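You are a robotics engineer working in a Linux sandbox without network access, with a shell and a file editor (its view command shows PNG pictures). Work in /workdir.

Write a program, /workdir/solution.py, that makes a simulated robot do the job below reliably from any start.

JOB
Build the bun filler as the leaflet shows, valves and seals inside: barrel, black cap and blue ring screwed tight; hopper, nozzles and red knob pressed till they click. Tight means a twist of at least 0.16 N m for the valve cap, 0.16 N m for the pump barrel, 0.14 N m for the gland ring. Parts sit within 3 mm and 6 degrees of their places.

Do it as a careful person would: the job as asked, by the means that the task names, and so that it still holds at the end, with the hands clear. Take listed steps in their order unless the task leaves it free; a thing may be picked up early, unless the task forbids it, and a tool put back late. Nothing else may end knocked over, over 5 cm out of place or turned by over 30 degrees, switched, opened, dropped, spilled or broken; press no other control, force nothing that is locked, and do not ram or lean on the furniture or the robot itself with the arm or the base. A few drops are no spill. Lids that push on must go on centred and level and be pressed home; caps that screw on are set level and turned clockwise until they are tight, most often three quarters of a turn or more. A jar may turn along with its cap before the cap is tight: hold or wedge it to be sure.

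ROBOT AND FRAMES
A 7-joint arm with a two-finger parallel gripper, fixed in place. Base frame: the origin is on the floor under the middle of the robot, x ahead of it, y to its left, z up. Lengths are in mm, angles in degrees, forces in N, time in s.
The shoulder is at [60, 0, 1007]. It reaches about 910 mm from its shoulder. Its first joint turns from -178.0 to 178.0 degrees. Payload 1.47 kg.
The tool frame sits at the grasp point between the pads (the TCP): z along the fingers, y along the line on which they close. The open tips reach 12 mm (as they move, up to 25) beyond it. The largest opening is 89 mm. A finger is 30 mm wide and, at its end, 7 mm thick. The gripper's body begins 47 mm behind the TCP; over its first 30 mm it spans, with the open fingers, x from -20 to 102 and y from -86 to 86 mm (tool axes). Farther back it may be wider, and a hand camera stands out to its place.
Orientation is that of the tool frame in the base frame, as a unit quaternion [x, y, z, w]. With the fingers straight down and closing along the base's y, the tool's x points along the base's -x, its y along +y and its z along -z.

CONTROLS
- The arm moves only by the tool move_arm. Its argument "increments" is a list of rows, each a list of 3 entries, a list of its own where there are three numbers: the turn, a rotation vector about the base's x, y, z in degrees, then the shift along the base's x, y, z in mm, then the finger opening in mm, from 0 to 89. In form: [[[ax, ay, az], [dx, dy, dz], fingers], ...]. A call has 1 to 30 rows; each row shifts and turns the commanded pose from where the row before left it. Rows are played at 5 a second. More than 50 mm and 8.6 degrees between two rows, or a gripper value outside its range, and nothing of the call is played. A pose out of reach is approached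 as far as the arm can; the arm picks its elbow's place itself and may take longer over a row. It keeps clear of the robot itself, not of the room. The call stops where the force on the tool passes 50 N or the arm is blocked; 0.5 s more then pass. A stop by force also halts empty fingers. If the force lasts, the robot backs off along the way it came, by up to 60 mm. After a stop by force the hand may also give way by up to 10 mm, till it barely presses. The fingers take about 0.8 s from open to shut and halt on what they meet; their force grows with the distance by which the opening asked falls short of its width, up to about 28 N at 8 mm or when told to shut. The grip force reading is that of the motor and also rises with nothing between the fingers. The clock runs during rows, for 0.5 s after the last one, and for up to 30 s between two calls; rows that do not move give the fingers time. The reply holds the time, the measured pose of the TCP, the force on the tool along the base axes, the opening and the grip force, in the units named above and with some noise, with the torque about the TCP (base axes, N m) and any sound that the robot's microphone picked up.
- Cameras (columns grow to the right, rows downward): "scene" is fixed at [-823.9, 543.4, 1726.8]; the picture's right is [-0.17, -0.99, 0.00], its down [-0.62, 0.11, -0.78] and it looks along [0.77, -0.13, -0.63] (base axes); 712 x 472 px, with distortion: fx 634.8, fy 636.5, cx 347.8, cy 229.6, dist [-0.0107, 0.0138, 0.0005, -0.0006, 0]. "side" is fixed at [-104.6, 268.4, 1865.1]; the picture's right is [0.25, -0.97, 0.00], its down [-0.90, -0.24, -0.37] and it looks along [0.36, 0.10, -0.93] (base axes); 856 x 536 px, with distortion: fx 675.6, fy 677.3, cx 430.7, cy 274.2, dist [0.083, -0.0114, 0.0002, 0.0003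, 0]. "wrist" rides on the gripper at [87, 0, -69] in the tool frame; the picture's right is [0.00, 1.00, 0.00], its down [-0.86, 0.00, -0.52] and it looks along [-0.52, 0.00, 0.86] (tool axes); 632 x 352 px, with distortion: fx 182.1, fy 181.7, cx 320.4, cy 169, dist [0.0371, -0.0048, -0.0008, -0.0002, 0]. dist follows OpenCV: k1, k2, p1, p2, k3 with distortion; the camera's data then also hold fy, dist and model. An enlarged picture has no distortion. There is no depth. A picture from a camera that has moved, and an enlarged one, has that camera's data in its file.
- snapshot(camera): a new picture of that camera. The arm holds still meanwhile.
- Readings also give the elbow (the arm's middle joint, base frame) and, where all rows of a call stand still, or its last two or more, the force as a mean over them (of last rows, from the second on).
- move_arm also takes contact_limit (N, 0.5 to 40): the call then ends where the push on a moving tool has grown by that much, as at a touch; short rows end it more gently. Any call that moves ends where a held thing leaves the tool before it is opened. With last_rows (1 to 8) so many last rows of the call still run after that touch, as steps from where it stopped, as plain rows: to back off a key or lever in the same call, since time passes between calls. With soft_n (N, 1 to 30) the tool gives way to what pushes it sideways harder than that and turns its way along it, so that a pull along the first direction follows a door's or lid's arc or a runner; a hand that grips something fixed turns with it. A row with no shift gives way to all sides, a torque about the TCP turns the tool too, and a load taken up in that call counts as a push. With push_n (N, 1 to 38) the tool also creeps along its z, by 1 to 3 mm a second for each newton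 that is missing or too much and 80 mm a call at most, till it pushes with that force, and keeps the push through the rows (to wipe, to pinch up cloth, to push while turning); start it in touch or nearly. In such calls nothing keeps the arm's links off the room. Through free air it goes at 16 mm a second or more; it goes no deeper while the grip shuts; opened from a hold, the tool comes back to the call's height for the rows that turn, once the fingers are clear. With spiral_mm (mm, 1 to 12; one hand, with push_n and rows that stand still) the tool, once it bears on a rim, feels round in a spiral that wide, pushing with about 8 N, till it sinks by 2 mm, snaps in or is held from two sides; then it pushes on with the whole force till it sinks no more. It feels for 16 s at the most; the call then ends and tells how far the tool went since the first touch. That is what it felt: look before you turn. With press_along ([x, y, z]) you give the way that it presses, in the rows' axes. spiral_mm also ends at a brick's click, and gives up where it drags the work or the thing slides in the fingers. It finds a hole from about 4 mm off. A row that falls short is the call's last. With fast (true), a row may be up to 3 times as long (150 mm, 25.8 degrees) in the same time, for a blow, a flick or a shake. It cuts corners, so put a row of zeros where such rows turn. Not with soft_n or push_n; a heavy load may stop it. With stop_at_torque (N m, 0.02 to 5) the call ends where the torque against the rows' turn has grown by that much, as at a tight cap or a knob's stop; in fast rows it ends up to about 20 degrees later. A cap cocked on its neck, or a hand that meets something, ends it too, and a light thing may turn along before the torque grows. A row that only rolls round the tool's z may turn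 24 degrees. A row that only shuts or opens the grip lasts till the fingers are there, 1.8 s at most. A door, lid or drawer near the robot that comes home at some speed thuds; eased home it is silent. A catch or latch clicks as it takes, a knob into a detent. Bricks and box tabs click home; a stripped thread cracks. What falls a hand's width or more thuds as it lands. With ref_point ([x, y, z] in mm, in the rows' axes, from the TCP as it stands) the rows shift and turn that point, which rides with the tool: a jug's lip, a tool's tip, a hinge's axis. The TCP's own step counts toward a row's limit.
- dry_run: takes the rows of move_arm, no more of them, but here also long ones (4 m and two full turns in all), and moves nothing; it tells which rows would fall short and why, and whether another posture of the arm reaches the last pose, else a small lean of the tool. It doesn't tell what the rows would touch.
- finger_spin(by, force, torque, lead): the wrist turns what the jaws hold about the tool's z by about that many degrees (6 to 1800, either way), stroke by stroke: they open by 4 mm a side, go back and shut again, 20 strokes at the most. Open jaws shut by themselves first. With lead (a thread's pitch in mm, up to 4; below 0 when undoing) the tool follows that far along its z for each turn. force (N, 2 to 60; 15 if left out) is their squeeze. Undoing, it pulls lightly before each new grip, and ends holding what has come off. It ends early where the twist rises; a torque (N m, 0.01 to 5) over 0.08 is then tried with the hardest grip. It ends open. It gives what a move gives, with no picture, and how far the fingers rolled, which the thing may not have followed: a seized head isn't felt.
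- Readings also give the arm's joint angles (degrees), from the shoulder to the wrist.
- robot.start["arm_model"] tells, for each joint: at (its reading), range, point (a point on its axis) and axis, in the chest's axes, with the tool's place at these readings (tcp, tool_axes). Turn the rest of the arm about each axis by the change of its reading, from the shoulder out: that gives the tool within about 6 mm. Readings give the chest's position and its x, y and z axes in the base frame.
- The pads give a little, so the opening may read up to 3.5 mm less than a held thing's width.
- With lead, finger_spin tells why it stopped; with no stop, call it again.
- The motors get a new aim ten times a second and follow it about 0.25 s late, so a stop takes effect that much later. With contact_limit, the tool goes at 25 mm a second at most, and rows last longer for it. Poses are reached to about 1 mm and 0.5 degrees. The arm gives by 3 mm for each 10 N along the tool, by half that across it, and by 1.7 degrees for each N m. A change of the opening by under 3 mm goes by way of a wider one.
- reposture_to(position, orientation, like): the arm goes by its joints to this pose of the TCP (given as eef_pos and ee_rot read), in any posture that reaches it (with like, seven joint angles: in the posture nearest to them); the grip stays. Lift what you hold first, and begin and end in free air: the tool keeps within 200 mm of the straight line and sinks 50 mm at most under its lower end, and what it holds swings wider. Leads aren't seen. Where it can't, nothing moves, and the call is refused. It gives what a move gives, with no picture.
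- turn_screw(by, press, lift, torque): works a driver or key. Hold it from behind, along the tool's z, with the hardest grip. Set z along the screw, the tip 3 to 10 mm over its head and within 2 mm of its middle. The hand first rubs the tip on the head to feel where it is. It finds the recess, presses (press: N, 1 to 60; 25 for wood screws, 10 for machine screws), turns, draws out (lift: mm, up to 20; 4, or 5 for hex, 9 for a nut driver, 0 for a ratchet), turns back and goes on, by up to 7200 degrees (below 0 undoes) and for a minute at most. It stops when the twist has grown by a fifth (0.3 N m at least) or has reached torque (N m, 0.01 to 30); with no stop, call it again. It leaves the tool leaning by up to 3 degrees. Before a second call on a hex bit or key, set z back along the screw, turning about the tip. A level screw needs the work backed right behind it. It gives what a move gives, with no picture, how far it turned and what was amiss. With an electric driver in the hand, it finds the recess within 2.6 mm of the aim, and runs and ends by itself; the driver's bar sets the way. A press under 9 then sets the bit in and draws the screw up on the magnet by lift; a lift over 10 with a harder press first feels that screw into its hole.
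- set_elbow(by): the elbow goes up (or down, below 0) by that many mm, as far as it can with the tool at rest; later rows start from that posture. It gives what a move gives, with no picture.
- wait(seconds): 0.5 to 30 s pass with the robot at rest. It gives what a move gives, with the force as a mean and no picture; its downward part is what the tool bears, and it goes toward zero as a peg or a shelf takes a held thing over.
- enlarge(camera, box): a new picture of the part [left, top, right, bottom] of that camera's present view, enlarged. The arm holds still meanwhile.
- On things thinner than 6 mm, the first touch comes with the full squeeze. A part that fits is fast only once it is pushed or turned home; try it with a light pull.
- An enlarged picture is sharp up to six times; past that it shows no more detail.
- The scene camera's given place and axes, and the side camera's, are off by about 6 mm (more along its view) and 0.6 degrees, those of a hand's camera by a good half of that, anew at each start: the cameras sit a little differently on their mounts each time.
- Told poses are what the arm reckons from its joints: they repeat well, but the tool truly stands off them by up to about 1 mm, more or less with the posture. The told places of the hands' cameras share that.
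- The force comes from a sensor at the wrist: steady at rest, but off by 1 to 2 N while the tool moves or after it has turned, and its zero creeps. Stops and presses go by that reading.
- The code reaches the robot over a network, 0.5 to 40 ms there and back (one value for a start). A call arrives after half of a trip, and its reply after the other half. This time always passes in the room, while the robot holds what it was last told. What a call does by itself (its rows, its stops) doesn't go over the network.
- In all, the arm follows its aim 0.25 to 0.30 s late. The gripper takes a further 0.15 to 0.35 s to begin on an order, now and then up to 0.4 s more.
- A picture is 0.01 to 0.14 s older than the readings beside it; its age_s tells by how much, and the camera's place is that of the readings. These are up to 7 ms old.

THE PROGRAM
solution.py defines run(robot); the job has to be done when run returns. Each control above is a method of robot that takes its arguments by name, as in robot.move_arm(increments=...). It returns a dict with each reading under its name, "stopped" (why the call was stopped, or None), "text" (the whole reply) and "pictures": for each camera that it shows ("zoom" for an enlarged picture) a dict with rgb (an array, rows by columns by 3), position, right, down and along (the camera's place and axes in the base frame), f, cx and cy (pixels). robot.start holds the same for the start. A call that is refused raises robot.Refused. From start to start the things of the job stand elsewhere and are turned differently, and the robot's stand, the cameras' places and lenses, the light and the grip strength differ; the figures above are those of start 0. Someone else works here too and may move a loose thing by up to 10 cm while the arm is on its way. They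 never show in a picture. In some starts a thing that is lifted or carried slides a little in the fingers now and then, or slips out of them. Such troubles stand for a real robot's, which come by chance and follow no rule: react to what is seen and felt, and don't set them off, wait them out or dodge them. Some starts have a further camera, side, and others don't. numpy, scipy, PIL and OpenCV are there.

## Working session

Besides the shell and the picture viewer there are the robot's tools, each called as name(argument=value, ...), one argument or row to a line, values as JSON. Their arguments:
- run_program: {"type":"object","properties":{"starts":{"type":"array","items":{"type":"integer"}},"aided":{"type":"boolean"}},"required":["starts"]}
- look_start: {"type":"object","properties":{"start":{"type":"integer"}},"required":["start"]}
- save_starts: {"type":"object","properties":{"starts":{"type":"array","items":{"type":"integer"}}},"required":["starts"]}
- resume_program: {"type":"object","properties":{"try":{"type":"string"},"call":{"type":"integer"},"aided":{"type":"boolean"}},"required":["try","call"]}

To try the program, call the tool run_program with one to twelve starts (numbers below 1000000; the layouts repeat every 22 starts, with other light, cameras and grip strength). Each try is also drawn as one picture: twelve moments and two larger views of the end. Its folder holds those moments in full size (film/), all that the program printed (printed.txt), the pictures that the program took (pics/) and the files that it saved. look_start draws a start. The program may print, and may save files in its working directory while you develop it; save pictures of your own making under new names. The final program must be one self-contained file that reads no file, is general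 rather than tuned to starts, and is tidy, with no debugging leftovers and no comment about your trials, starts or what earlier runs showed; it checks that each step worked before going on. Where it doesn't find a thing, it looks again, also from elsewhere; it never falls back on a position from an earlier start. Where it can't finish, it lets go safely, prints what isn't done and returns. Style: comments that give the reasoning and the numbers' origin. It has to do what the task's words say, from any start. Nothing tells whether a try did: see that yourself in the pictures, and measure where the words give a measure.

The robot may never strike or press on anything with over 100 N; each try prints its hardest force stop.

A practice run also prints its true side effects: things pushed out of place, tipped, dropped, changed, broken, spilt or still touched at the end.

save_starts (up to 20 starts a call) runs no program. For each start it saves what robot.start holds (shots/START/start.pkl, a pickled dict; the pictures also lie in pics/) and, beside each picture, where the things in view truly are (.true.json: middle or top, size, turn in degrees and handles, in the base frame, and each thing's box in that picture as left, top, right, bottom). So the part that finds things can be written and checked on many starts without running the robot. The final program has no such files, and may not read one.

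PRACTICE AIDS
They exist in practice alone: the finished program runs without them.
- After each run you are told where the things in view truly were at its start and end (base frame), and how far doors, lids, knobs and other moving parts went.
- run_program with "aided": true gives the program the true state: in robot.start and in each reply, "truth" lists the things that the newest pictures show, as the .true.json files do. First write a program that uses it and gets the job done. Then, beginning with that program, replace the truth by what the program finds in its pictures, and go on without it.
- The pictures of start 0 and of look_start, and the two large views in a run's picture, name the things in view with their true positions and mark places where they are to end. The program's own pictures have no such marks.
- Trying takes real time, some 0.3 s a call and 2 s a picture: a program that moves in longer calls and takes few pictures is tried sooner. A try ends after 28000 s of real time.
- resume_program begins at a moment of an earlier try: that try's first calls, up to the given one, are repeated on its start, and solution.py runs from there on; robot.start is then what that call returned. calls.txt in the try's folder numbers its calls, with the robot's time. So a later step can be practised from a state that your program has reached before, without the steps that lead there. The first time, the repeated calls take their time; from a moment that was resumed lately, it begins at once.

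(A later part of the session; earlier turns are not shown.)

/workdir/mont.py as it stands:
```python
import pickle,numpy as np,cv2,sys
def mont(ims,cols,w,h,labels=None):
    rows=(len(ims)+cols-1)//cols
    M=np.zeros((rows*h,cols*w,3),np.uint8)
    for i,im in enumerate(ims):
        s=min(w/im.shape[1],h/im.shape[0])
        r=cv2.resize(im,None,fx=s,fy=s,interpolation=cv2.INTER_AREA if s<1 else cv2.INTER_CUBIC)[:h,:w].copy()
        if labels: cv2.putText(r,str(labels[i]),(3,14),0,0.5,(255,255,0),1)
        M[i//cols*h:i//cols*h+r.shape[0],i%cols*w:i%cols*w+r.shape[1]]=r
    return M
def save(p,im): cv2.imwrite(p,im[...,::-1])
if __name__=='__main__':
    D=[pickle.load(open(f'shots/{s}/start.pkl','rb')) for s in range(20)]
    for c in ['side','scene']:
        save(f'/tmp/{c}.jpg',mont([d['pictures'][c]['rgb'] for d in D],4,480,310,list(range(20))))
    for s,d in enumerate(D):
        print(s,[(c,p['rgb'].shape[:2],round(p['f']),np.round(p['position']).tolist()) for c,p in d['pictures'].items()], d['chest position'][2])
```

```bash
cd /workdir && cat src/h_handler.py src/i_build.py
```

```text
# ----------------------------------------------------------------------------------------
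# Getting about, looking, and handling parts.
# ----------------------------------------------------------------------------------------

CRUISE = TABLE + 150  # hand and load travel above the tallest loose part, wherever it is moved
SEEN = 0.4  # from close by, a thing that is there shows at least this share of its edges


class Handler:
    """Finds things with the hand camera, and takes, carries and sets down parts."""

    def __init__(self, robot):
        self.robot, self.arm, self.room = robot, Arm(robot), Room()
        self.planner = Planner(self.arm, self.room)
        self.lens = robot.start["pictures"]["wrist"]
        # The camera's told place and the TCP's differ by a fixed shift; all here goes by the TCP's.
        self.offset = self.lens["position"] - (self.arm.tool @ CAMERA)[:3, 3]
        self.mount = np.zeros(7)
        self.surveys = 0
        self.held = self.grasp = self.in_hand = None  # the part, its grasp, its pose in the tool

    # Travelling

    def outline(self, tool):
        """Points all over the hand and its load with the tool at a pose."""
        points = hand_points(round(self.arm.width))
        if self.held:
            points = np.vstack([points, apply(self.in_hand, self.held.kind.skin[::3])])
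        return apply(tool, points)

    def clearance(self, tool, enough=30):
        return self.room.clearance(self.outline(tool), [self.held], enough)

    def raised(self, tool, height):
        """The pose over this one with hand and load that high, drawn in as reach demands."""
        lift = max(height - self.outline(tool)[:, 2].min(), 0) * UP
        frames = [shifted(tool, lift - pull * level(to_polar(tool)[0]))
                  for pull in (0, 10, 25, 50, -25, 80, -50, 120, -100)]
        return next((frame for frame in frames if self.arm.posture(frame)), frames[0])

    def routes(self, goal):
        """Ways from here, over all things, to a pose above the goal; the lowest come first."""
        start = self.arm.aim
        for strict, detour in product((True, False), (False, True)):
            for height in np.arange(CRUISE, OVERHEAD, 30):
                first, last = self.raised(start, height), self.raised(goal, height)
                # The detour has the fingers straight down at half reach, where the arm is at ease.
                azimuth, _, z, heading, *_ = (to_polar(first) + to_polar(last)) / 2
                middle = from_polar([azimuth, 540, z, heading, 0, 0]) if detour else first
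                route = [first] + polar_path(first, middle) * detour + polar_path(middle, last)
                legs = polar_path(start, first) + polar_path(goal, last)
                if (all(self.clearance(frame, 20) >= 20 for frame in route)
                        and not (strict and any(self.clearance(frame, 1) < 1 for frame in legs))
                        and not (strict and any(self.arm.posture(frame) is None for frame in route))):
                    yield route
                    break

    def travel_over(self, goal):
        for route in self.routes(goal):
            if self.arm.can_follow(route + [goal]):
                self.arm.move(route + route[-1:])
                self.arm.raise_elbow()
                return
        self.planner.refused.append(goal)
        raise Mishap("the arm has no way to where it should go")

    def come_down(self, goal):
        """Moves in among the things, slowly and ready to stop at a touch."""
        if self.arm.play([goal], step=5, contact_limit=6):
            raise Mishap("the hand met something on its way down")

    def untangle(self):
        """Close to the robot the shoulder or the wrist may turn over; this turns them back."""
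        _, _, shoulder, _, forearm, wrist, _ = self.arm.reading["joint angles"]
        if abs(shoulder) > 90 or abs(forearm) > 120 or wrist < 0:
            home = from_polar([to_polar(self.arm.aim)[0], 520, OVERHEAD + 30, 0, 0, 0])
            self.travel_over(home)
            self.arm.reposture(home)

    # Looking

    def photograph(self, box):
        data = self.robot.enlarge(camera="wrist", box=[float(side) for side in box])["pictures"]["zoom"]
        axes = Rotation.from_matrix(np.stack([data["right"], data["down"], data["along"]], 1))
        told = pose(data["position"] - self.offset, axes.as_matrix())
        screens = [Thing(hand_in_view(round(self.arm.width)), told @ inverse(CAMERA))]
        if self.held:
            screens.append(Thing(self.held.kind, screens[0].frame @ self.in_hand))
        return Picture(data, told, self.mount, screens)

    def zoom(self, points, margin=12):
        """A picture just large enough for the points and a margin; six times is the sharpest."""
        q = apply(inverse(self.arm.tool @ CAMERA), points)
        scale = self.lens["f"] / np.maximum(q[:, 2:], 20)
        low, high = ((q[:, :2] - margin) * scale).min(0), ((q[:, :2] + margin) * scale).max(0)
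        size = np.array(self.lens["rgb"].shape[1::-1])
        half = size / 2 * np.clip(((high - low) / size).max(), 1 / 6, 1)
        centre = np.clip((low + high) / 2 + [self.lens["cx"], self.lens["cy"]], half, size - half)
        return self.photograph([*(centre - half), *(centre + half)])

    def viewpoint(self, target, sideways, lean, heading=0):
        """A free tool pose that has the target in the upper part of the view, or None."""
        axes = from_polar([azimuth_of(target - SHOULDER), 0, 0, heading, 0, -lean])
        for distance in (270, 310, 360):
            tool = shifted(axes, target - apply(axes @ CAMERA, distance * unit([sideways, -0.35, 1])))
            if self.outline(tool)[:, 2].min() >= CRUISE and self.arm.posture(tool) and self.clearance(tool) >= 30:
                return tool
        return None

    def look_at(self, thing, margins=(12,)):
        """Pictures of a thing from the two places that show most of it from well apart."""
        points = apply(thing.frame, thing.kind.skin[::len(thing.kind.skin) // 150 + 1])
        views = []
        for sideways, lean in product((-0.45, 0, 0.45), (0, 14, -14, 28, -28, 42)):
            tool = self.viewpoint(thing.middle, sideways, lean)
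            if tool is not None:
                eye = (tool @ CAMERA)[:3, 3]
                share = in_sight(points, eye, self.room.others(thing, self.held)).mean() + 0.01
                views.append((share / (1 + self.planner.strain(tool) + abs(lean) / 150), tool, eye - thing.middle))
        if not views:
            raise Mishap(f"the camera can't get a view of the {thing.kind.name}")
        pair = max(product(views, views), key=lambda two: two[0][0] * two[1][0]
                   * (1 + min(angle_between(two[0][2], two[1][2]), 40)))
        pictures = []
        for _, tool, _ in sorted(pair, key=lambda view: norm(view[1] - self.arm.aim)):
            self.travel_over(tool)
            pictures += [self.zoom(points, margin) for margin in margins]
        return pictures

    def survey(self, azimuth):
        """Pictures of the whole table along three arcs; each further survey looks from between them."""
        size = np.array(self.lens["rgb"].shape[1::-1])
        shift = wrap(self.surveys * 137) / 180
        self.surveys += 1
        pictures = []
        # Radius, lean, half the arc and number of pictures: they overlap by half and cover the
        # arm's reach. The box is the part of the view above the fingers, enlarged twice.
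        for radius, lean, arc, count in ((460, -12, 50, 5), (560, 8, -63, 8), (620, 30, 56, 8)):
            for angle in azimuth + 10 * shift + np.linspace(-arc, arc, count):
                self.travel_over(from_polar([angle, radius, OVERHEAD, 0, 0, -lean - 8 * shift]))
                pictures.append(self.photograph([*size * (0.27, 0.06), *size * (0.745, 0.535)]))
        return pictures

    def table_azimuth(self):
        """Where, within reach, the scene camera sees wood at the table's height."""
        scene = self.robot.start["pictures"]["scene"]
        told = pose(scene["position"], np.stack([scene["right"], scene["down"], scene["along"]], 1))
        picture = Picture(scene, told, np.zeros(7), [])
        ways = np.array([radius * level(azimuth) for radius in range(500, 800, 50) for azimuth in range(-120, 121, 2)])
        points = ways + [*SHOULDER[:2], TABLE]
        wood = picture.inside(picture.project(points)[0]) & picture.shows("wood", points)
        return azimuth_of(ways[wood].sum(0))

    def get_to_know_room(self):
        """Finds the base, calibrates the camera on it, and finds everything else."""
        room = self.room
        self.arm.move([shifted(self.arm.aim, max(OVERHEAD - self.arm.aim[2, 3], 0) * UP)])
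        for turned in (0, 40, -40):
            pictures = self.survey(self.table_azimuth() + turned)
            room.find_table(pictures)
            room.base = room.find_fixture(BASE, pictures)
            if room.base:
                break
        else:
            raise Mishap("the base is nowhere to be seen")
        self.calibrate(pictures)
        for kind in (LEAFLET, FITTINGS_BOARD, PARTS_BOARD):
            room.furniture += filter(None, [room.find_fixture(kind, pictures)])
        # Only views with the wrist rolled tell a shift of the camera from one of the base.
        rolled = []
        for heading, sideways in ((-125, 0), (-60, 0.4), (60, -0.4), (125, 0)):
            views = (self.viewpoint(room.base.middle, sideways, lean, heading) for lean in (0, 14, 28, 42))
            for tool in islice((tool for tool in views if tool is not None), 1):
                self.travel_over(tool)
                rolled.append(self.zoom(apply(room.base.frame, BASE.skin), 0))
        self.calibrate(pictures + rolled)
        for thing in room.furniture:
            thing.frame = fit(thing, pictures, freedom((3, 3, 0), (0, 0, 1))).frame
        for kind, count in PARTS.items():
            room.loose += room.find_parts(kind, count, pictures)

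    def calibrate(self, pictures):
        """Fits the camera's mount, which is said to be off by some 4 mm and 0.4 degrees."""
        self.room.base = fit(self.room.base, pictures, freedom((5, 5, 0.7), (0, 0, 2)), blur=8,
                             mount_slack=np.array([4, 4, 6, 0.4, 0.4, 0.4, 0.3]))

    def find_base_again(self):
        room = self.room
        pictures = self.look_at(room.base, margins=(110,))
        found = room.find_fixture(BASE, pictures, centre=room.base.middle, radius=160)
        found = found or room.find_fixture(BASE, self.survey(azimuth_of(room.base.middle - SHOULDER)))
        if not found:
            raise Mishap("the base is nowhere to be seen")
        room.move_base(found.frame)

    def inspect(self, part, frames=()):
        """Looks closely at a part, where it was or in the given other poses. Whether it is there."""
        pictures = self.look_at(part, margins=(12, 150))
        close, wide = pictures[::2], pictures[1::2]
        others = self.room.others(part)
        over = turned_about(part.kind.middle, turn([0, 180, 0]))
        fits = [fit(Thing(part.kind, frame), close, freedom((3, 3, 3), (8, 8, 0), frame[:3, :3]), others)
                for frame in [part.frame] + (list(frames) or [squared_up(part.frame) @ over])]
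        # The pose that it was taken to have gives way only to a clearly better one.
        seen = max(fits, key=lambda thing: thing.score + 0.03 * (thing is fits[0]))
        if seen.score < SEEN:
            return False
        if part.kind is SEAL and seen.axis[2] < 0:  # it is the same either way up
            seen.frame = seen.frame @ over
        part.frame, part.score = seen.frame, seen.score
        self.check_neighbours(part, wide)
        return True

    def check_neighbours(self, part, pictures):
        """Finds anew those loose parts round this one that someone has moved."""
        room = self.room
        for thing in [thing for thing in room.loose if thing is not part]:
            others = room.others(thing)
            points = apply(thing.frame, thing.kind.skin[::7])
            clear = [picture for picture in pictures if picture.sees(points, others).mean() > 0.8]
            if clear and fit(thing, clear, freedom((2, 2, 1)), others, blur=2).score < 0.35:
                room.loose.remove(thing)
                found = room.find_parts(thing.kind, 1, pictures, centre=thing.middle, radius=150)
                # If it isn't found now, it is looked for when its turn comes.
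                room.loose += [found[0] if found and found[0].score > CONVINCING else thing]

    def find(self, kind, frames=lambda part: ()):
        """A loose part of a kind, just seen from close by. frames: what else its pose may be."""
        room, ghosts, missed = self.room, [], 0
        for _ in range(6):
            part = next((thing for thing in room.loose if thing.kind is kind), None)
            if part is None:
                pictures = self.survey(azimuth_of(room.base.middle - SHOULDER))
                room.loose[:0] = room.find_parts(kind, 1, pictures, ghosts)
            elif self.inspect(part, frames(part)):
                return part
            else:
                print(f"The {kind.name} isn't where it was; looking for it.")
                room.loose.remove(part)
                ghosts += [part] * bool(missed)
                missed += 1
                if missed == 1:
                    pictures = self.look_at(part, margins=(170,))
                    room.loose[:0] = room.find_parts(kind, 1, pictures, centre=part.middle, radius=250)
        raise Mishap(f"no {kind.name} is to be seen")

    # Handling

    def take(self, part, grasp, access):
        """Grips a part, after a last look from just above it."""
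        arm, tool = self.arm, access.tool
        arm.opening = access.opening
        self.travel_over(backed_off(tool))
        self.come_down(backed_off(tool))
        seen = fit(part, [self.zoom(apply(part.frame, part.kind.skin))], freedom((1.5, 1.5, 0.3)),
                   self.room.things, blur=2)
        if seen.score < SEEN - 0.1:
            raise Mishap(f"the {part.kind.name} has been moved")
        tool, part.frame = shifted(tool, seen.foot - part.foot), seen.frame
        self.come_down(backed_off(tool, 2))
        arm.settle(backed_off(tool, 2))
        arm.move([backed_off(arm.aim, -2)])
        arm.set_fingers(grasp.width - part.kind.squeeze)
        if not max(grasp.width - 4.5, arm.opening + 1) < arm.width < grasp.width + 3:
            raise Mishap(f"the fingers closed to {arm.width} mm, not on the {part.kind.name}")
        # The pads square the part up and centre it between them.
        self.in_hand = inverse(arm.tool) @ part.frame
        pinched = np.array([0, 0, tip_reach(grasp.width) - 5])
        squared = swing(self.in_hand[:3, 2], self.in_hand[:3, 2] * [1, 0, 1])
        self.in_hand = turned_about(pinched, squared) @ self.in_hand
        self.in_hand[1, 3] = inverse(grasp.frame)[1, 3]
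        self.held, self.grasp = part, grasp
        self.room.loose.sort(key=lambda thing: thing is not part)

    def has_hold(self):
        return bool(self.held) and self.arm.width > max(self.grasp.width - 6, self.arm.opening + 0.7)

    def lift(self):
        """Lifts the held part off; the limit is the hopper's weight and the sensor's error, twice."""
        stopped = self.arm.play([shifted(self.arm.aim, 25 * UP)], step=5, contact_limit=10)
        if stopped or not self.has_hold():
            raise Mishap(f"the {self.held.kind.name} didn't come along ({stopped})")

    def check_hold(self, also=np.zeros((0, 3))):
        """Sees how the part sits in the fingers. Returns the picture, which also shows the points."""
        kind = self.held.kind
        if not self.has_hold():
            raise Mishap(f"the {kind.name} slipped out")
        picture = self.zoom(np.vstack([apply(self.arm.tool @ self.in_hand, kind.skin), also]), 8)
        hand, load = picture.screens
        picture.screens = [hand]
        # Between flat pads a part can slide two ways and swivel; the hopper also sags.
        sag = 3 if abs(self.in_hand[1, 3]) > 20 else 0.5
        slack = freedom((1.5, sag / 2, 1.5), (sag, 3, sag), hand.frame[:3, :3])
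        seen = fit(load, [picture], slack, blur=2)
        if seen.score < SEEN:
            pinched = apply(hand.frame, [0, 0, tip_reach(self.grasp.width) - 5])
            slips = [shifted(turned_about(pinched, turn(angle * hand.frame[:3, 1])) @ load.frame, -drop * UP)
                     for drop, angle in product((0, 5, 10), (0, 12, -12, 25, -25))]
            seen = max([seen] + [fit(Thing(kind, frame), [picture], 2 * slack) for frame in slips],
                       key=lambda thing: thing.score + 0.05 * (thing is seen))
        self.in_hand = inverse(hand.frame) @ seen.frame
        picture.screens = [hand, seen]
        return picture

    def tool_for(self, tool, frame):
        """The pose nearest to this one that gives the held part the foot and the axis of a frame."""
        part = tool @ self.in_hand
        tool = turned_about(part[:3, 3], swing(part[:3, 2], frame[:3, 2])) @ tool
        return shifted(tool, frame[:3, 3] - part[:3, 3])

    def lower(self, goal, limit, stride, unloaded=None):
        """Lowers the tool to a pose, stride by stride, until it bears limit newtons or a part snaps.

        The arm gives sideways under a load, so each stride also steers back over the goal.
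        Returns how far short of the goal it ended.
        """
        arm = self.arm
        unloaded = arm.force[2] if unloaded is None else unloaded
        for _ in range(int((arm.tool[2, 3] - goal[2, 3] + limit / 2) / stride) + 3):
            way, push = goal[:3, 3] - arm.tool[:3, 3], arm.force[2] - unloaded
            if way[2] > -0.3 or push > limit or arm.clicked:
                break
            lead = (arm.aim - goal)[:2, 3] + 0.7 * way[:2]
            lead *= min(1, (1.5 + 0.2 * abs(push)) / max(norm(lead), 1e-6))
            aim = shifted(goal, [*lead, (arm.aim - goal)[2, 3] + max(way[2], -stride)])
            # A short stride can't press hard: the arm gives 3 mm for 10 N.
            if arm.play([aim], step=2, **({"contact_limit": limit} if stride > 2 else {})):
                break
        if not self.has_hold():
            raise Mishap(f"the {self.held.kind.name} slipped out")
        return arm.tool[2, 3] - goal[2, 3]

    def let_go(self, opening):
        """Opens the fingers and draws them back."""
        if self.held:
            self.held.frame = self.arm.tool @ self.in_hand
        self.held = None
        self.arm.set_fingers(opening)
        self.arm.move([backed_off(self.arm.aim)], step=8)

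    def set_down(self, access):
        """Sets the held part down on a free spot, by feel."""
        self.travel_over(shifted(access.tool, 25 * UP))
        self.come_down(shifted(access.tool, 25 * UP))
        self.check_hold()
        tool = self.tool_for(access.tool, access.part.frame)
        if self.room.clearance(apply(tool, hand_points(access.opening)), [self.held]) < 2 or not self.arm.posture(tool):
            tool = access.tool  # it has swivelled too far to be put right; it is taken anew afterwards
        gap = apply(tool @ self.in_hand, self.held.kind.skin)[:, 2].min() - self.room.ground(access.part.middle[None])[0]
        self.come_down(shifted(tool, (3 - gap) * UP))
        self.lower(shifted(tool, (-3 - gap) * UP), 2.5, 1)
        self.let_go(access.opening)


# ----------------------------------------------------------------------------------------
# The job.
# ----------------------------------------------------------------------------------------

TIGHT = 0.24  # N m: half as much again as the most that is asked, for the sensor's error
HARDEST_PRESS = 24.0  # the catches take under 15 N; at about 30 N a part slides in the fingers


class Builder(Handler):
    """Does the leaflet's steps."""

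    def place(self, step, height):
        """Where the step's part belongs with its foot at a height.

        At first it has to meet the top of what it goes onto, which may lean a little.
        """
        frame = self.room.base.frame @ pose((*step.port, height))
        onto = self.receiver(step)
        if onto.kind is not BASE and height > step.entry - 25:
            frame[:2, 3] = apply(onto.frame, onto.kind.height * UP)[:2]
        return frame

    def receiver(self, step):
        return next(thing for thing in [self.room.base] + self.room.mounted if thing.kind is step.onto)

    def misfit(self, part, step):
        """How far a part's foot is beside and above its seat, and how far it tilts."""
        offset = apply(inverse(self.room.base.frame), part.foot) - [*step.port, step.seat]
        return norm(offset[:2]), offset[2], angle_between(part.axis, UP)

    def hover(self, step):
        """Brings the held part over its port, following the base if that has been moved."""
        room = self.room
        for _ in range(3):
            put = self.planner.access(Thing(step.kind, self.place(step, step.rest)), self.grasp, [self.held])
            if not put:
                break
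            over = shifted(put.tool, (step.entry + 25 - step.rest) * UP)
            self.travel_over(over)
            seen = fit(room.base, [self.zoom(apply(room.base.frame, BASE.skin), 0)],
                       freedom((2, 2, 0.2), (0, 0, 1)), room.others(self.held))
            if seen.score > SEEN - 0.1:
                room.move_base(seen.frame)
                return put
            print("The base isn't where it was; looking for it.")
            self.find_base_again()
        raise Mishap(f"the {step.name} can't be brought over its place")

    def line_up(self, step, put):
        """Holds the part just over its port, by a picture that shows both."""
        room, onto = self.room, self.receiver(step)
        self.check_hold()
        self.come_down(self.tool_for(put.tool, self.place(step, step.entry + 12)))
        picture = self.check_hold(apply(self.place(step, step.entry), Box((-25, -25, -20), (25, 25, 0)).skin(50)))
        if onto is room.base:
            room.move_base(fit(onto, [picture], freedom((0.7, 0.7, 0.3)), room.others(self.held), blur=1.5).frame)
        else:
            onto.frame = fit(onto, [picture], freedom((1, 1, 0.2)), room.others(self.held), blur=1.5).frame
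        tool = self.tool_for(put.tool, self.place(step, step.entry + 4))
        self.come_down(tool)
        self.arm.settle(tool)

    def insert(self, step):
        """Lowers the held part into or onto its port, as far as it goes freely."""
        put = self.hover(step)
        for feel_round in (False, True):
            self.line_up(step, put)
            unloaded = self.arm.force[2]
            for height in sorted({max(step.entry - 24, step.rest), step.rest}, reverse=True):
                goal = self.tool_for(put.tool, self.place(step, height))
                short = self.lower(goal, 4, 8, unloaded)
                if short > 2.5 and feel_round and step.kind is not SEAL:  # a seal is held too lightly
                    self.arm.play([self.arm.aim] * 5, push_n=8, spiral_mm=4)
                    short = self.lower(goal, 4, 8)
                if short > 2.5:
                    break
            else:
                return put, unloaded
            print(f"The {step.name} stopped {short:.0f} mm short.")
            self.arm.move([self.tool_for(self.arm.aim, self.place(step, step.entry + 12))], step=5)
        raise Mishap(f"the {step.name} doesn't go in")

    def press(self, step, unloaded):
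        """Presses the held part home. Whether it clicked or, unheard, holds against a light pull."""
        arm = self.arm
        self.lower(self.tool_for(arm.tool, self.place(step, step.seat - 5)), HARDEST_PRESS, 1.2, unloaded)
        self.ease(unloaded)
        if arm.clicked:
            return True
        rest = arm.aim
        arm.move([shifted(rest, 2 * UP)], step=1)
        pull = unloaded - arm.force[2]
        arm.move([rest], step=1)
        return pull > 4

    def ease(self, unloaded):
        """Takes the push off, so that the hand doesn't spring when it opens."""
        if self.arm.force[2] - unloaded > 3:
            self.arm.move([pose(self.arm.tool[:3, 3], self.arm.aim[:3, :3])], step=1.5)

    def screw(self, step):
        """Turns the held part clockwise until it is tight. Whether it got so."""
        arm, part = self.arm, self.held
        part.frame, self.held = self.place(step, step.seat), None
        for _ in range(4):  # the threads are a little over three turns long
            axis = self.room.base.frame @ pose((*step.port, arm.tool[2, 3] - self.room.base.foot[2]))
            square = pose(axis[:3, 3], swing(arm.tool[:3, 2], -UP) @ arm.tool[:3, :3])
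            if norm((square - arm.tool)[:3, 3]) > 0.8 or angle_between(arm.tool[:3, 2], -UP) > 1.5:
                arm.set_fingers(max(arm.opening, self.grasp.width + 8))
                arm.settle(square)
            arm.spin(by=720, force=25, torque=TIGHT, lead=2)
            if arm.reading["stopped"]:
                return "twist" in arm.reading["stopped"]
        return False

    def work_on(self, part, step, on_port):
        """One go at a step: the part is put in and made fast, or first set down more handily."""
        plan = self.planner.to_seat(part, step)
        if not plan:
            plan = self.planner.aside(part)
            if not plan:
                raise Mishap(f"the hand can't get at the {part.kind.name}")
            self.take(part, *plan[:2])
            self.lift()
            self.set_down(plan[2])
            return False
        self.take(part, *plan[:2])
        self.arm.clicked = False
        if on_port:
            put, unloaded = plan[1], self.arm.force[2]
        else:
            self.lift()
            put, unloaded = self.insert(step)
        if step.fixing == "press":
            fast = self.press(step, unloaded)
        else:
            if step.fixing == "screw":
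                self.lower(shifted(self.arm.tool, -3 * UP), 2, 1, unloaded)
            self.ease(unloaded)
            fast = step.fixing == "drop" or self.screw(step)
        self.arm.clicked = False
        self.let_go(put.opening)
        part.frame = self.place(step, step.seat)
        return fast

    def recover(self):
        """After a mishap: sets down what is still held, and gets the open hand out of the way."""
        arm, part = self.arm, self.held
        arm.clicked = False
        if self.has_hold():
            spots = [Thing(part.kind, pose(spot)) for spot in self.room.free_spots(part)]
            for place in spots + [Thing(part.kind, part.frame)]:
                put = self.planner.access(place, self.grasp, [part])
                if put:
                    self.set_down(put)
                    return
        self.let_go(max(arm.width + 12, arm.opening))
        if part:  # it has fallen, and may still roll
            arm.note(self.robot.wait(seconds=3))
            part.frame = pose([*part.middle[:2], self.room.ground(part.middle[None])[0]])

    def do(self, step):
        """Works on a step until the pictures show its part seated. Whether they do."""
        def heights(part):
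            near = self.misfit(part, step)[0] < 20
            return [self.place(step, height) for height in np.linspace(step.seat, step.entry, 4)] * bool(near)

        fast, on_port = step.fixing == "drop", False
        for _ in range(10):
            try:
                if self.held:
                    self.recover()
                self.untangle()
                part = self.find(step.kind, heights)
                beside, above, tilt = self.misfit(part, step)
                if fast and np.hypot(beside, above) < 2.5 and tilt < 5:
                    self.room.loose.remove(part)
                    self.room.mounted.append(part)
                    return True
                # A part that sits on its port but isn't home gets one more go from there.
                on_port = not on_port and step.fixing != "drop" and beside < 2.5 and tilt < 5
                fast = self.work_on(part, step, on_port) or step.fixing == "drop"
            except (Mishap, self.robot.Refused) as trouble:
                print(f"At the {step.name}: {trouble}.")
        return False

    def withdraw(self):
        """Leaves the hand empty, open and well above the table."""
        if self.held:
            self.recover()
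        self.travel_over(from_polar([to_polar(self.arm.aim)[0], 500, OVERHEAD, 0, 0, 0]))
        self.arm.set_fingers(WIDE)


def run(robot):
    builder, left = Builder(robot), list(STEPS)
    try:
        builder.get_to_know_room()
        while left and builder.do(left[0]):
            left.pop(0)
    except (Mishap, robot.Refused) as trouble:
        print(f"Giving up: {trouble}.")
    try:
        builder.withdraw()
    except (Mishap, robot.Refused) as trouble:
        print(f"The hand isn't clear: {trouble}.")
    print(f"Not done: {', '.join(step.name for step in left)}." if left else "The bun filler is built.")
```

```bash
cd /workdir && cat dev/trace.py && cat dev/off.py
```

```text
# ======================= dev trace (not part of the final file) =======================
import time as _time, pickle as _pickle, traceback as _tb, os as _os, builtins as _bi
cv2.setNumThreads(1)
try:
    import ctypes as _ct, glob as _gl
    for _l in _gl.glob(_os.path.dirname(np.__file__)+'/../*.libs/*openblas*'):
        for _n in ('scipy_openblas_set_num_threads64_','scipy_openblas_set_num_threads','openblas_set_num_threads'):
            try: getattr(_ct.CDLL(_l),_n)(1)
            except Exception: pass
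except Exception: pass
_N={'bun filler base':BASE,'poppet valve':VALVE,'sealing ring':SEAL,'pump piston':PISTON,'hopper lid':LID,'filling nozzle':NOZZLE,'valve cap':CAP,'pump barrel':BARREL,'gland ring':GLAND,'plunger knob':KNOB,'custard hopper':HOPPER}
class _G: log=None; b=None; n=0; truth=[]; t=0; npic=0; ctx=[]; out=[]
def _L(*a): _bi.print(f'{_G.n:4d} {_G.t:6.1f}',*a,file=_G.log,flush=True)
def print(*a): _L('PRINT',*a); _G.out.append(' '.join(map(str,a)))
def _r(v,k=1): return np.round(np.asarray(v,float),k).tolist()
class _Spy:
    def __init__(s,r): s.r=r; s.start=r.start; s.Refused=r.Refused
    def __getattr__(s,name):
        def call(**kw):
            _G.n+=1; rep=getattr(s.r,name)(**kw); _G.t=rep.get('time_s',_G.t)
            if name=='enlarge':
                _G.truth=rep.get('truth',[]); _G.z=rep['pictures']['zoom']
            elif name=='dry_run':
                if 'would fall short' in rep: _L('  DRY',rep['text'][:300].replace('\n',' | '))
            else:
                ex=[l[:110] for l in rep['text'].split('\n') if l.split(':')[0] not in ('time_s','eef_pos','ee_rot','contact_force','ft_torque','gripper_width','gripper_force','joint angles','elbow','chest position','chest axes','mean force',"joints allow a turn about the tool's z of",'stops so far')]
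                _L('    .',name[:6],len(kw.get('increments',[])),*[f'{k[:4]}={v}' for k,v in kw.items() if k not in('increments','position','orientation','like')],rep['eef_pos'],'F',rep['contact_force'],'w',rep['gripper_width'],rep['gripper_force'],'q',[int(a) for a in rep['joint angles']],*(['!!']+ex if ex else []))
            return rep
        return call
def _err(t):
    c=[x for x in _G.truth if _N.get(x['name']) is t.kind]
    if not c: return ''
    x=min(c,key=lambda x:norm(t.middle-x['centre'])); return f"ERR {_r(t.middle+_G.b.offset-x['centre'])} true tilt {x['tilt']}"
_fit0=fit; _FITS=[]
def fit(thing,pictures,*a,**k):
    r=_fit0(thing,pictures,*a,**k); c=_G.ctx[-1] if _G.ctx else ''
    if c not in('find_parts',) and not (c=='check_neighbours' and r.score>.45):
        ids=[p.id for p in pictures]; _FITS.append((c,r.kind.name,thing.frame,r.frame,ids,r.score,[(t.kind.name,t.frame) for t in _G.b.room.things if t is not _G.b.held and norm(t.middle-thing.middle)>1e-6]))
        _L(f'  fit#{len(_FITS)-1}',c,r.kind.name,'pics',ids if len(ids)<5 else len(ids),'score %.2f'%r.score,'moved',_r(r.middle-thing.middle),'foot',_r(r.foot),'tilt %.1f'%angle_between(r.axis,UP),_err(r))
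    return r
def _wrap(cls,name,show=None):
    f=getattr(cls,name)
    def g(self,*a,**k):
        _G.ctx.append(name); t0=_time.process_time()
        try: r=f(self,*a,**k)
        finally: _G.ctx.pop()
        if show: _L(' >',name,show(self,r,*a),'cpu %.1f'%(_time.process_time()-t0))
        return r
    setattr(cls,name,g)
def _pl(s,p,*a): return p and f'p{p[0].pitch} g{_r(p[0].frame[:3,3])} c{p[0].cost:.1f} take {_r(to_polar(p[1].tool),0)} o{p[1].opening} c{p[1].cost:.1f} put {_r(to_polar(p[2].tool),0)} o{p[2].opening} c{p[2].cost:.1f}'
_wrap(Planner,'to_seat',_pl); _wrap(Planner,'aside',_pl)
_wrap(Room,'find_parts',lambda s,r,k,*a:(k.name,[(_r(t.middle,0),round(angle_between(t.axis,UP)),round(float(t.score),2)) for t in r])); _wrap(Room,'find_fixture')
for _n in ('inspect','check_neighbours','calibrate','take','set_down'): _wrap(Handler,_n)
_wrap(Handler,'check_hold',lambda s,r,*a:f'in hand {_r(s.in_hand[:3,3]-inverse(s.grasp.frame)[:3,3])} axis {_r(np.degrees(s.in_hand[:3,2]-inverse(s.grasp.frame)[:3,2]))}')
_wrap(Handler,'lower',lambda s,r,*a:f'short {r:.1f} off {_r((s.arm.tool-a[0])[:2,3])}'); _wrap(Handler,'table_azimuth',lambda s,r:r)
for _n in ('hover','line_up'): _wrap(Builder,_n)
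for _n in ('press','screw','recover'): _wrap(Builder,_n,lambda s,r,*a:r)
_photo0=Handler.photograph
def _photo(s,box):
    p=_photo0(s,box); p.id=_G.npic; _G.npic+=1; z=_G.z
    _pickle.dump(dict(png=cv2.imencode('.jpg',z['rgb'],[cv2.IMWRITE_JPEG_QUALITY,96,cv2.IMWRITE_JPEG_SAMPLING_FACTOR,0x111111])[1],f=z['f'],cx=z['cx'],cy=z['cy'],told=p.told,w=s.arm.width,load=s.held and (s.held.kind.name,p.screens[1].frame),truth=_G.truth,ctx=list(_G.ctx)),_G.picf)
    return p
Handler.photograph=_photo
def _state(b): 
    f=lambda L:[(t.kind.name,t.frame) for t in L]
    return dict(table=b.room.table,base=b.room.base.frame,furniture=f(b.room.furniture),loose=f(b.room.loose),mounted=f(b.room.mounted),mount=b.mount.copy(),offset=b.offset,lens=b.lens,aim=b.arm.aim,opening=b.arm.opening,n=_G.n,start={k:v for k,v in b.robot.start.items() if k in('arm_model','chest position','chest axes')})
_do0=Builder.do; _STATES={}
def _do(s,step):
    _L('==== STEP',STEPS.index(step),step.name); _STATES[STEPS.index(step)]=_state(s); _pickle.dump((_STATES,_FITS),open('states.pkl','wb')); r=_do0(s,step)
    if r: _L('  DONE',step.name,_r(s.misfit(s.room.mounted[-1],step)))
    return r
Builder.do=_do
_init0=Handler.__init__
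def _init(s,robot): _G.b=s; _init0(s,robot)
Handler.__init__=_init
_run0=run
RESUME=None; LAST=None
def run(robot):
    _G.log=open('log.txt','w'); _G.picf=open('pics.pkl','wb'); spy=_Spy(robot); t0=_time.time()
    try:
        if RESUME:
            K={k.name:k for k in list(PARTS)+[BASE,LEAFLET,FITTINGS_BOARD,PARTS_BOARD]}; f=lambda L:[Thing(K[n],F) for n,F in L]
            st=_pickle.load(open(f'/workdir/runs/{RESUME[0]}/states.pkl','rb'))[0][RESUME[1]]
            spy.start=dict(robot.wait(seconds=0.5)); spy.start.update(st['start'],pictures={'wrist':st['lens']}); b=Builder(spy); r=b.room; _G.n=st['n']+1
            r.table=st['table']; r.base=Thing(BASE,st['base']); r.furniture=f(st['furniture']); r.loose=f(st['loose']); r.mounted=f(st['mounted']); b.mount[:]=st['mount']; b.offset=st['offset']; b.arm.aim=st['aim']; b.arm.opening=st['opening']; b.surveys=1
            for step in STEPS[RESUME[1]:LAST]:
                if not b.do(step): break
        else:
            if LAST is not None: del STEPS[LAST:]
            _run0(spy)
    except Exception: _L('CRASH',_tb.format_exc()); _G.out.append('CRASH '+_tb.format_exc()[-300:])
    _pickle.dump((_STATES,_FITS),open('states.pkl','wb')); _G.picf.close()
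    _L('END real %.0f cpu %.0f'%(_time.time()-t0,_time.process_time())); _bi.print(len(_G.out),'lines;',' '.join(_G.out[-1:])[-300:])
"""offline harness: exec the sources, load collected runs"""
import glob,pickle,sys,time,os
os.environ.setdefault('OMP_NUM_THREADS','1'); os.environ.setdefault('OPENBLAS_NUM_THREADS','1')
sys.path.insert(0,'/workdir')
from mont import mont,save
for _f in sorted(glob.glob('/workdir/src/*.py')): exec(compile(open(_f).read(),_f,'exec'))
NAMES={'bun filler base':BASE,'poppet valve':VALVE,'sealing ring':SEAL,'pump piston':PISTON,'hopper lid':LID,'filling nozzle':NOZZLE,'valve cap':CAP,'pump barrel':BARREL,'gland ring':GLAND,'plunger knob':KNOB,'custard hopper':HOPPER}
def rundir(s): return sorted(glob.glob(f'/workdir/runs/0[01][089]_start{s}'))[-1]
def load(s):
    d=rundir(s); S=pickle.load(open(d+'/shots.pkl','rb')); st,T=pickle.load(open(d+'/start.pkl','rb'))
    return S,st,T
def told_of(z): return pose(z['position'],Rotation.from_matrix(np.c_[z['right'],z['down'],z['along']]).as_matrix())
def pics(S,tag,mount): return [Picture(z,told_of(z),mount,[Thing(hand_in_view(round(z['w'])),z['tool'])]) for z in S if z['cam']=='wrist' and z['tag']==tag]
def draw(p,things,scale=1,others=(),col=(0,255,0)):
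    im=cv2.resize(p.rgb.clip(0,255).astype(np.uint8),None,fx=scale,fy=scale,interpolation=cv2.INTER_CUBIC)
    for t in things:
        if p.project(t.middle)[1]<20: continue
        pts,px,_=p.outline(t,5/scale); ok=p.sees(apply(t.frame,pts),[o for o in others if o is not t])
        for u,v in (px[ok]+.5)*scale-.5: im[int(round(v)),int(round(u))]=col
    return im
KINDS={k.name:k for k in list(PARTS)+[BASE,LEAFLET,FITTINGS_BOARD,PARTS_BOARD]}
def load_room(s):
    tab,th=pickle.load(open(f'/workdir/dev/room{s}.pkl','rb')); room=Room(); room.table=tab
    th=[Thing(KINDS[n],f) for n,f in th]; room.base=th[0]; room.furniture=th[1:4]; room.loose=th[4:]
    for t in room.loose:
        a=angle_between(t.axis,UP)
        if a<5 or a>170: t.frame=pose([*t.middle[:2],room.ground(t.middle[None])[0]+7*(t.kind is SEAL)])
        else:
            p=apply(t.frame,t.kind.skin); t.frame=shifted(t.frame,max(0,740-p[:,2].min())*UP)
    class R: pass
    r=R(); r.start=pickle.load(open(rundir(s)+'/start.pkl','rb'))[0]
    return room,Arm(r),r
def topdown(room,extra=()):
    im=np.full((560,600,3),255,np.uint8); P=lambda p:(((np.asarray(p)[...,:2]+[200,250])/2*[1,-1]+[0,559]).astype(int))
    cv2.polylines(im,[cv2.convexHull(P(room.table))],True,(200,150,100))
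    for r in (400,715): cv2.circle(im,tuple(P(SHOULDER)),r//2,(200,200,200))
    C={'blue':(0,0,255),'red':(255,0,0),'dark':(0,0,0),'steel':(0,150,150),'grey':(190,190,190),'pale':(220,200,120)}
    for t in room.things:
        q=P(apply(t.frame,t.kind.skin)); q=q[(q>=0).all(1)&(q<[600,560]).all(1)]; im[q[:,1],q[:,0]]=C[t.kind.colour]
        if t.kind in PARTS and t.axis[2]<.99: cv2.arrowedLine(im,tuple(P(t.middle)),tuple(P(t.middle+80*unit(t.axis*[1,1,0]))),(255,0,255))
    for e in extra:
        q=P(e); q=q[(q>=0).all(1)&(q<[600,560]).all(1)]; im[q[:,1],q[:,0]]=(0,200,0)
    return im
```

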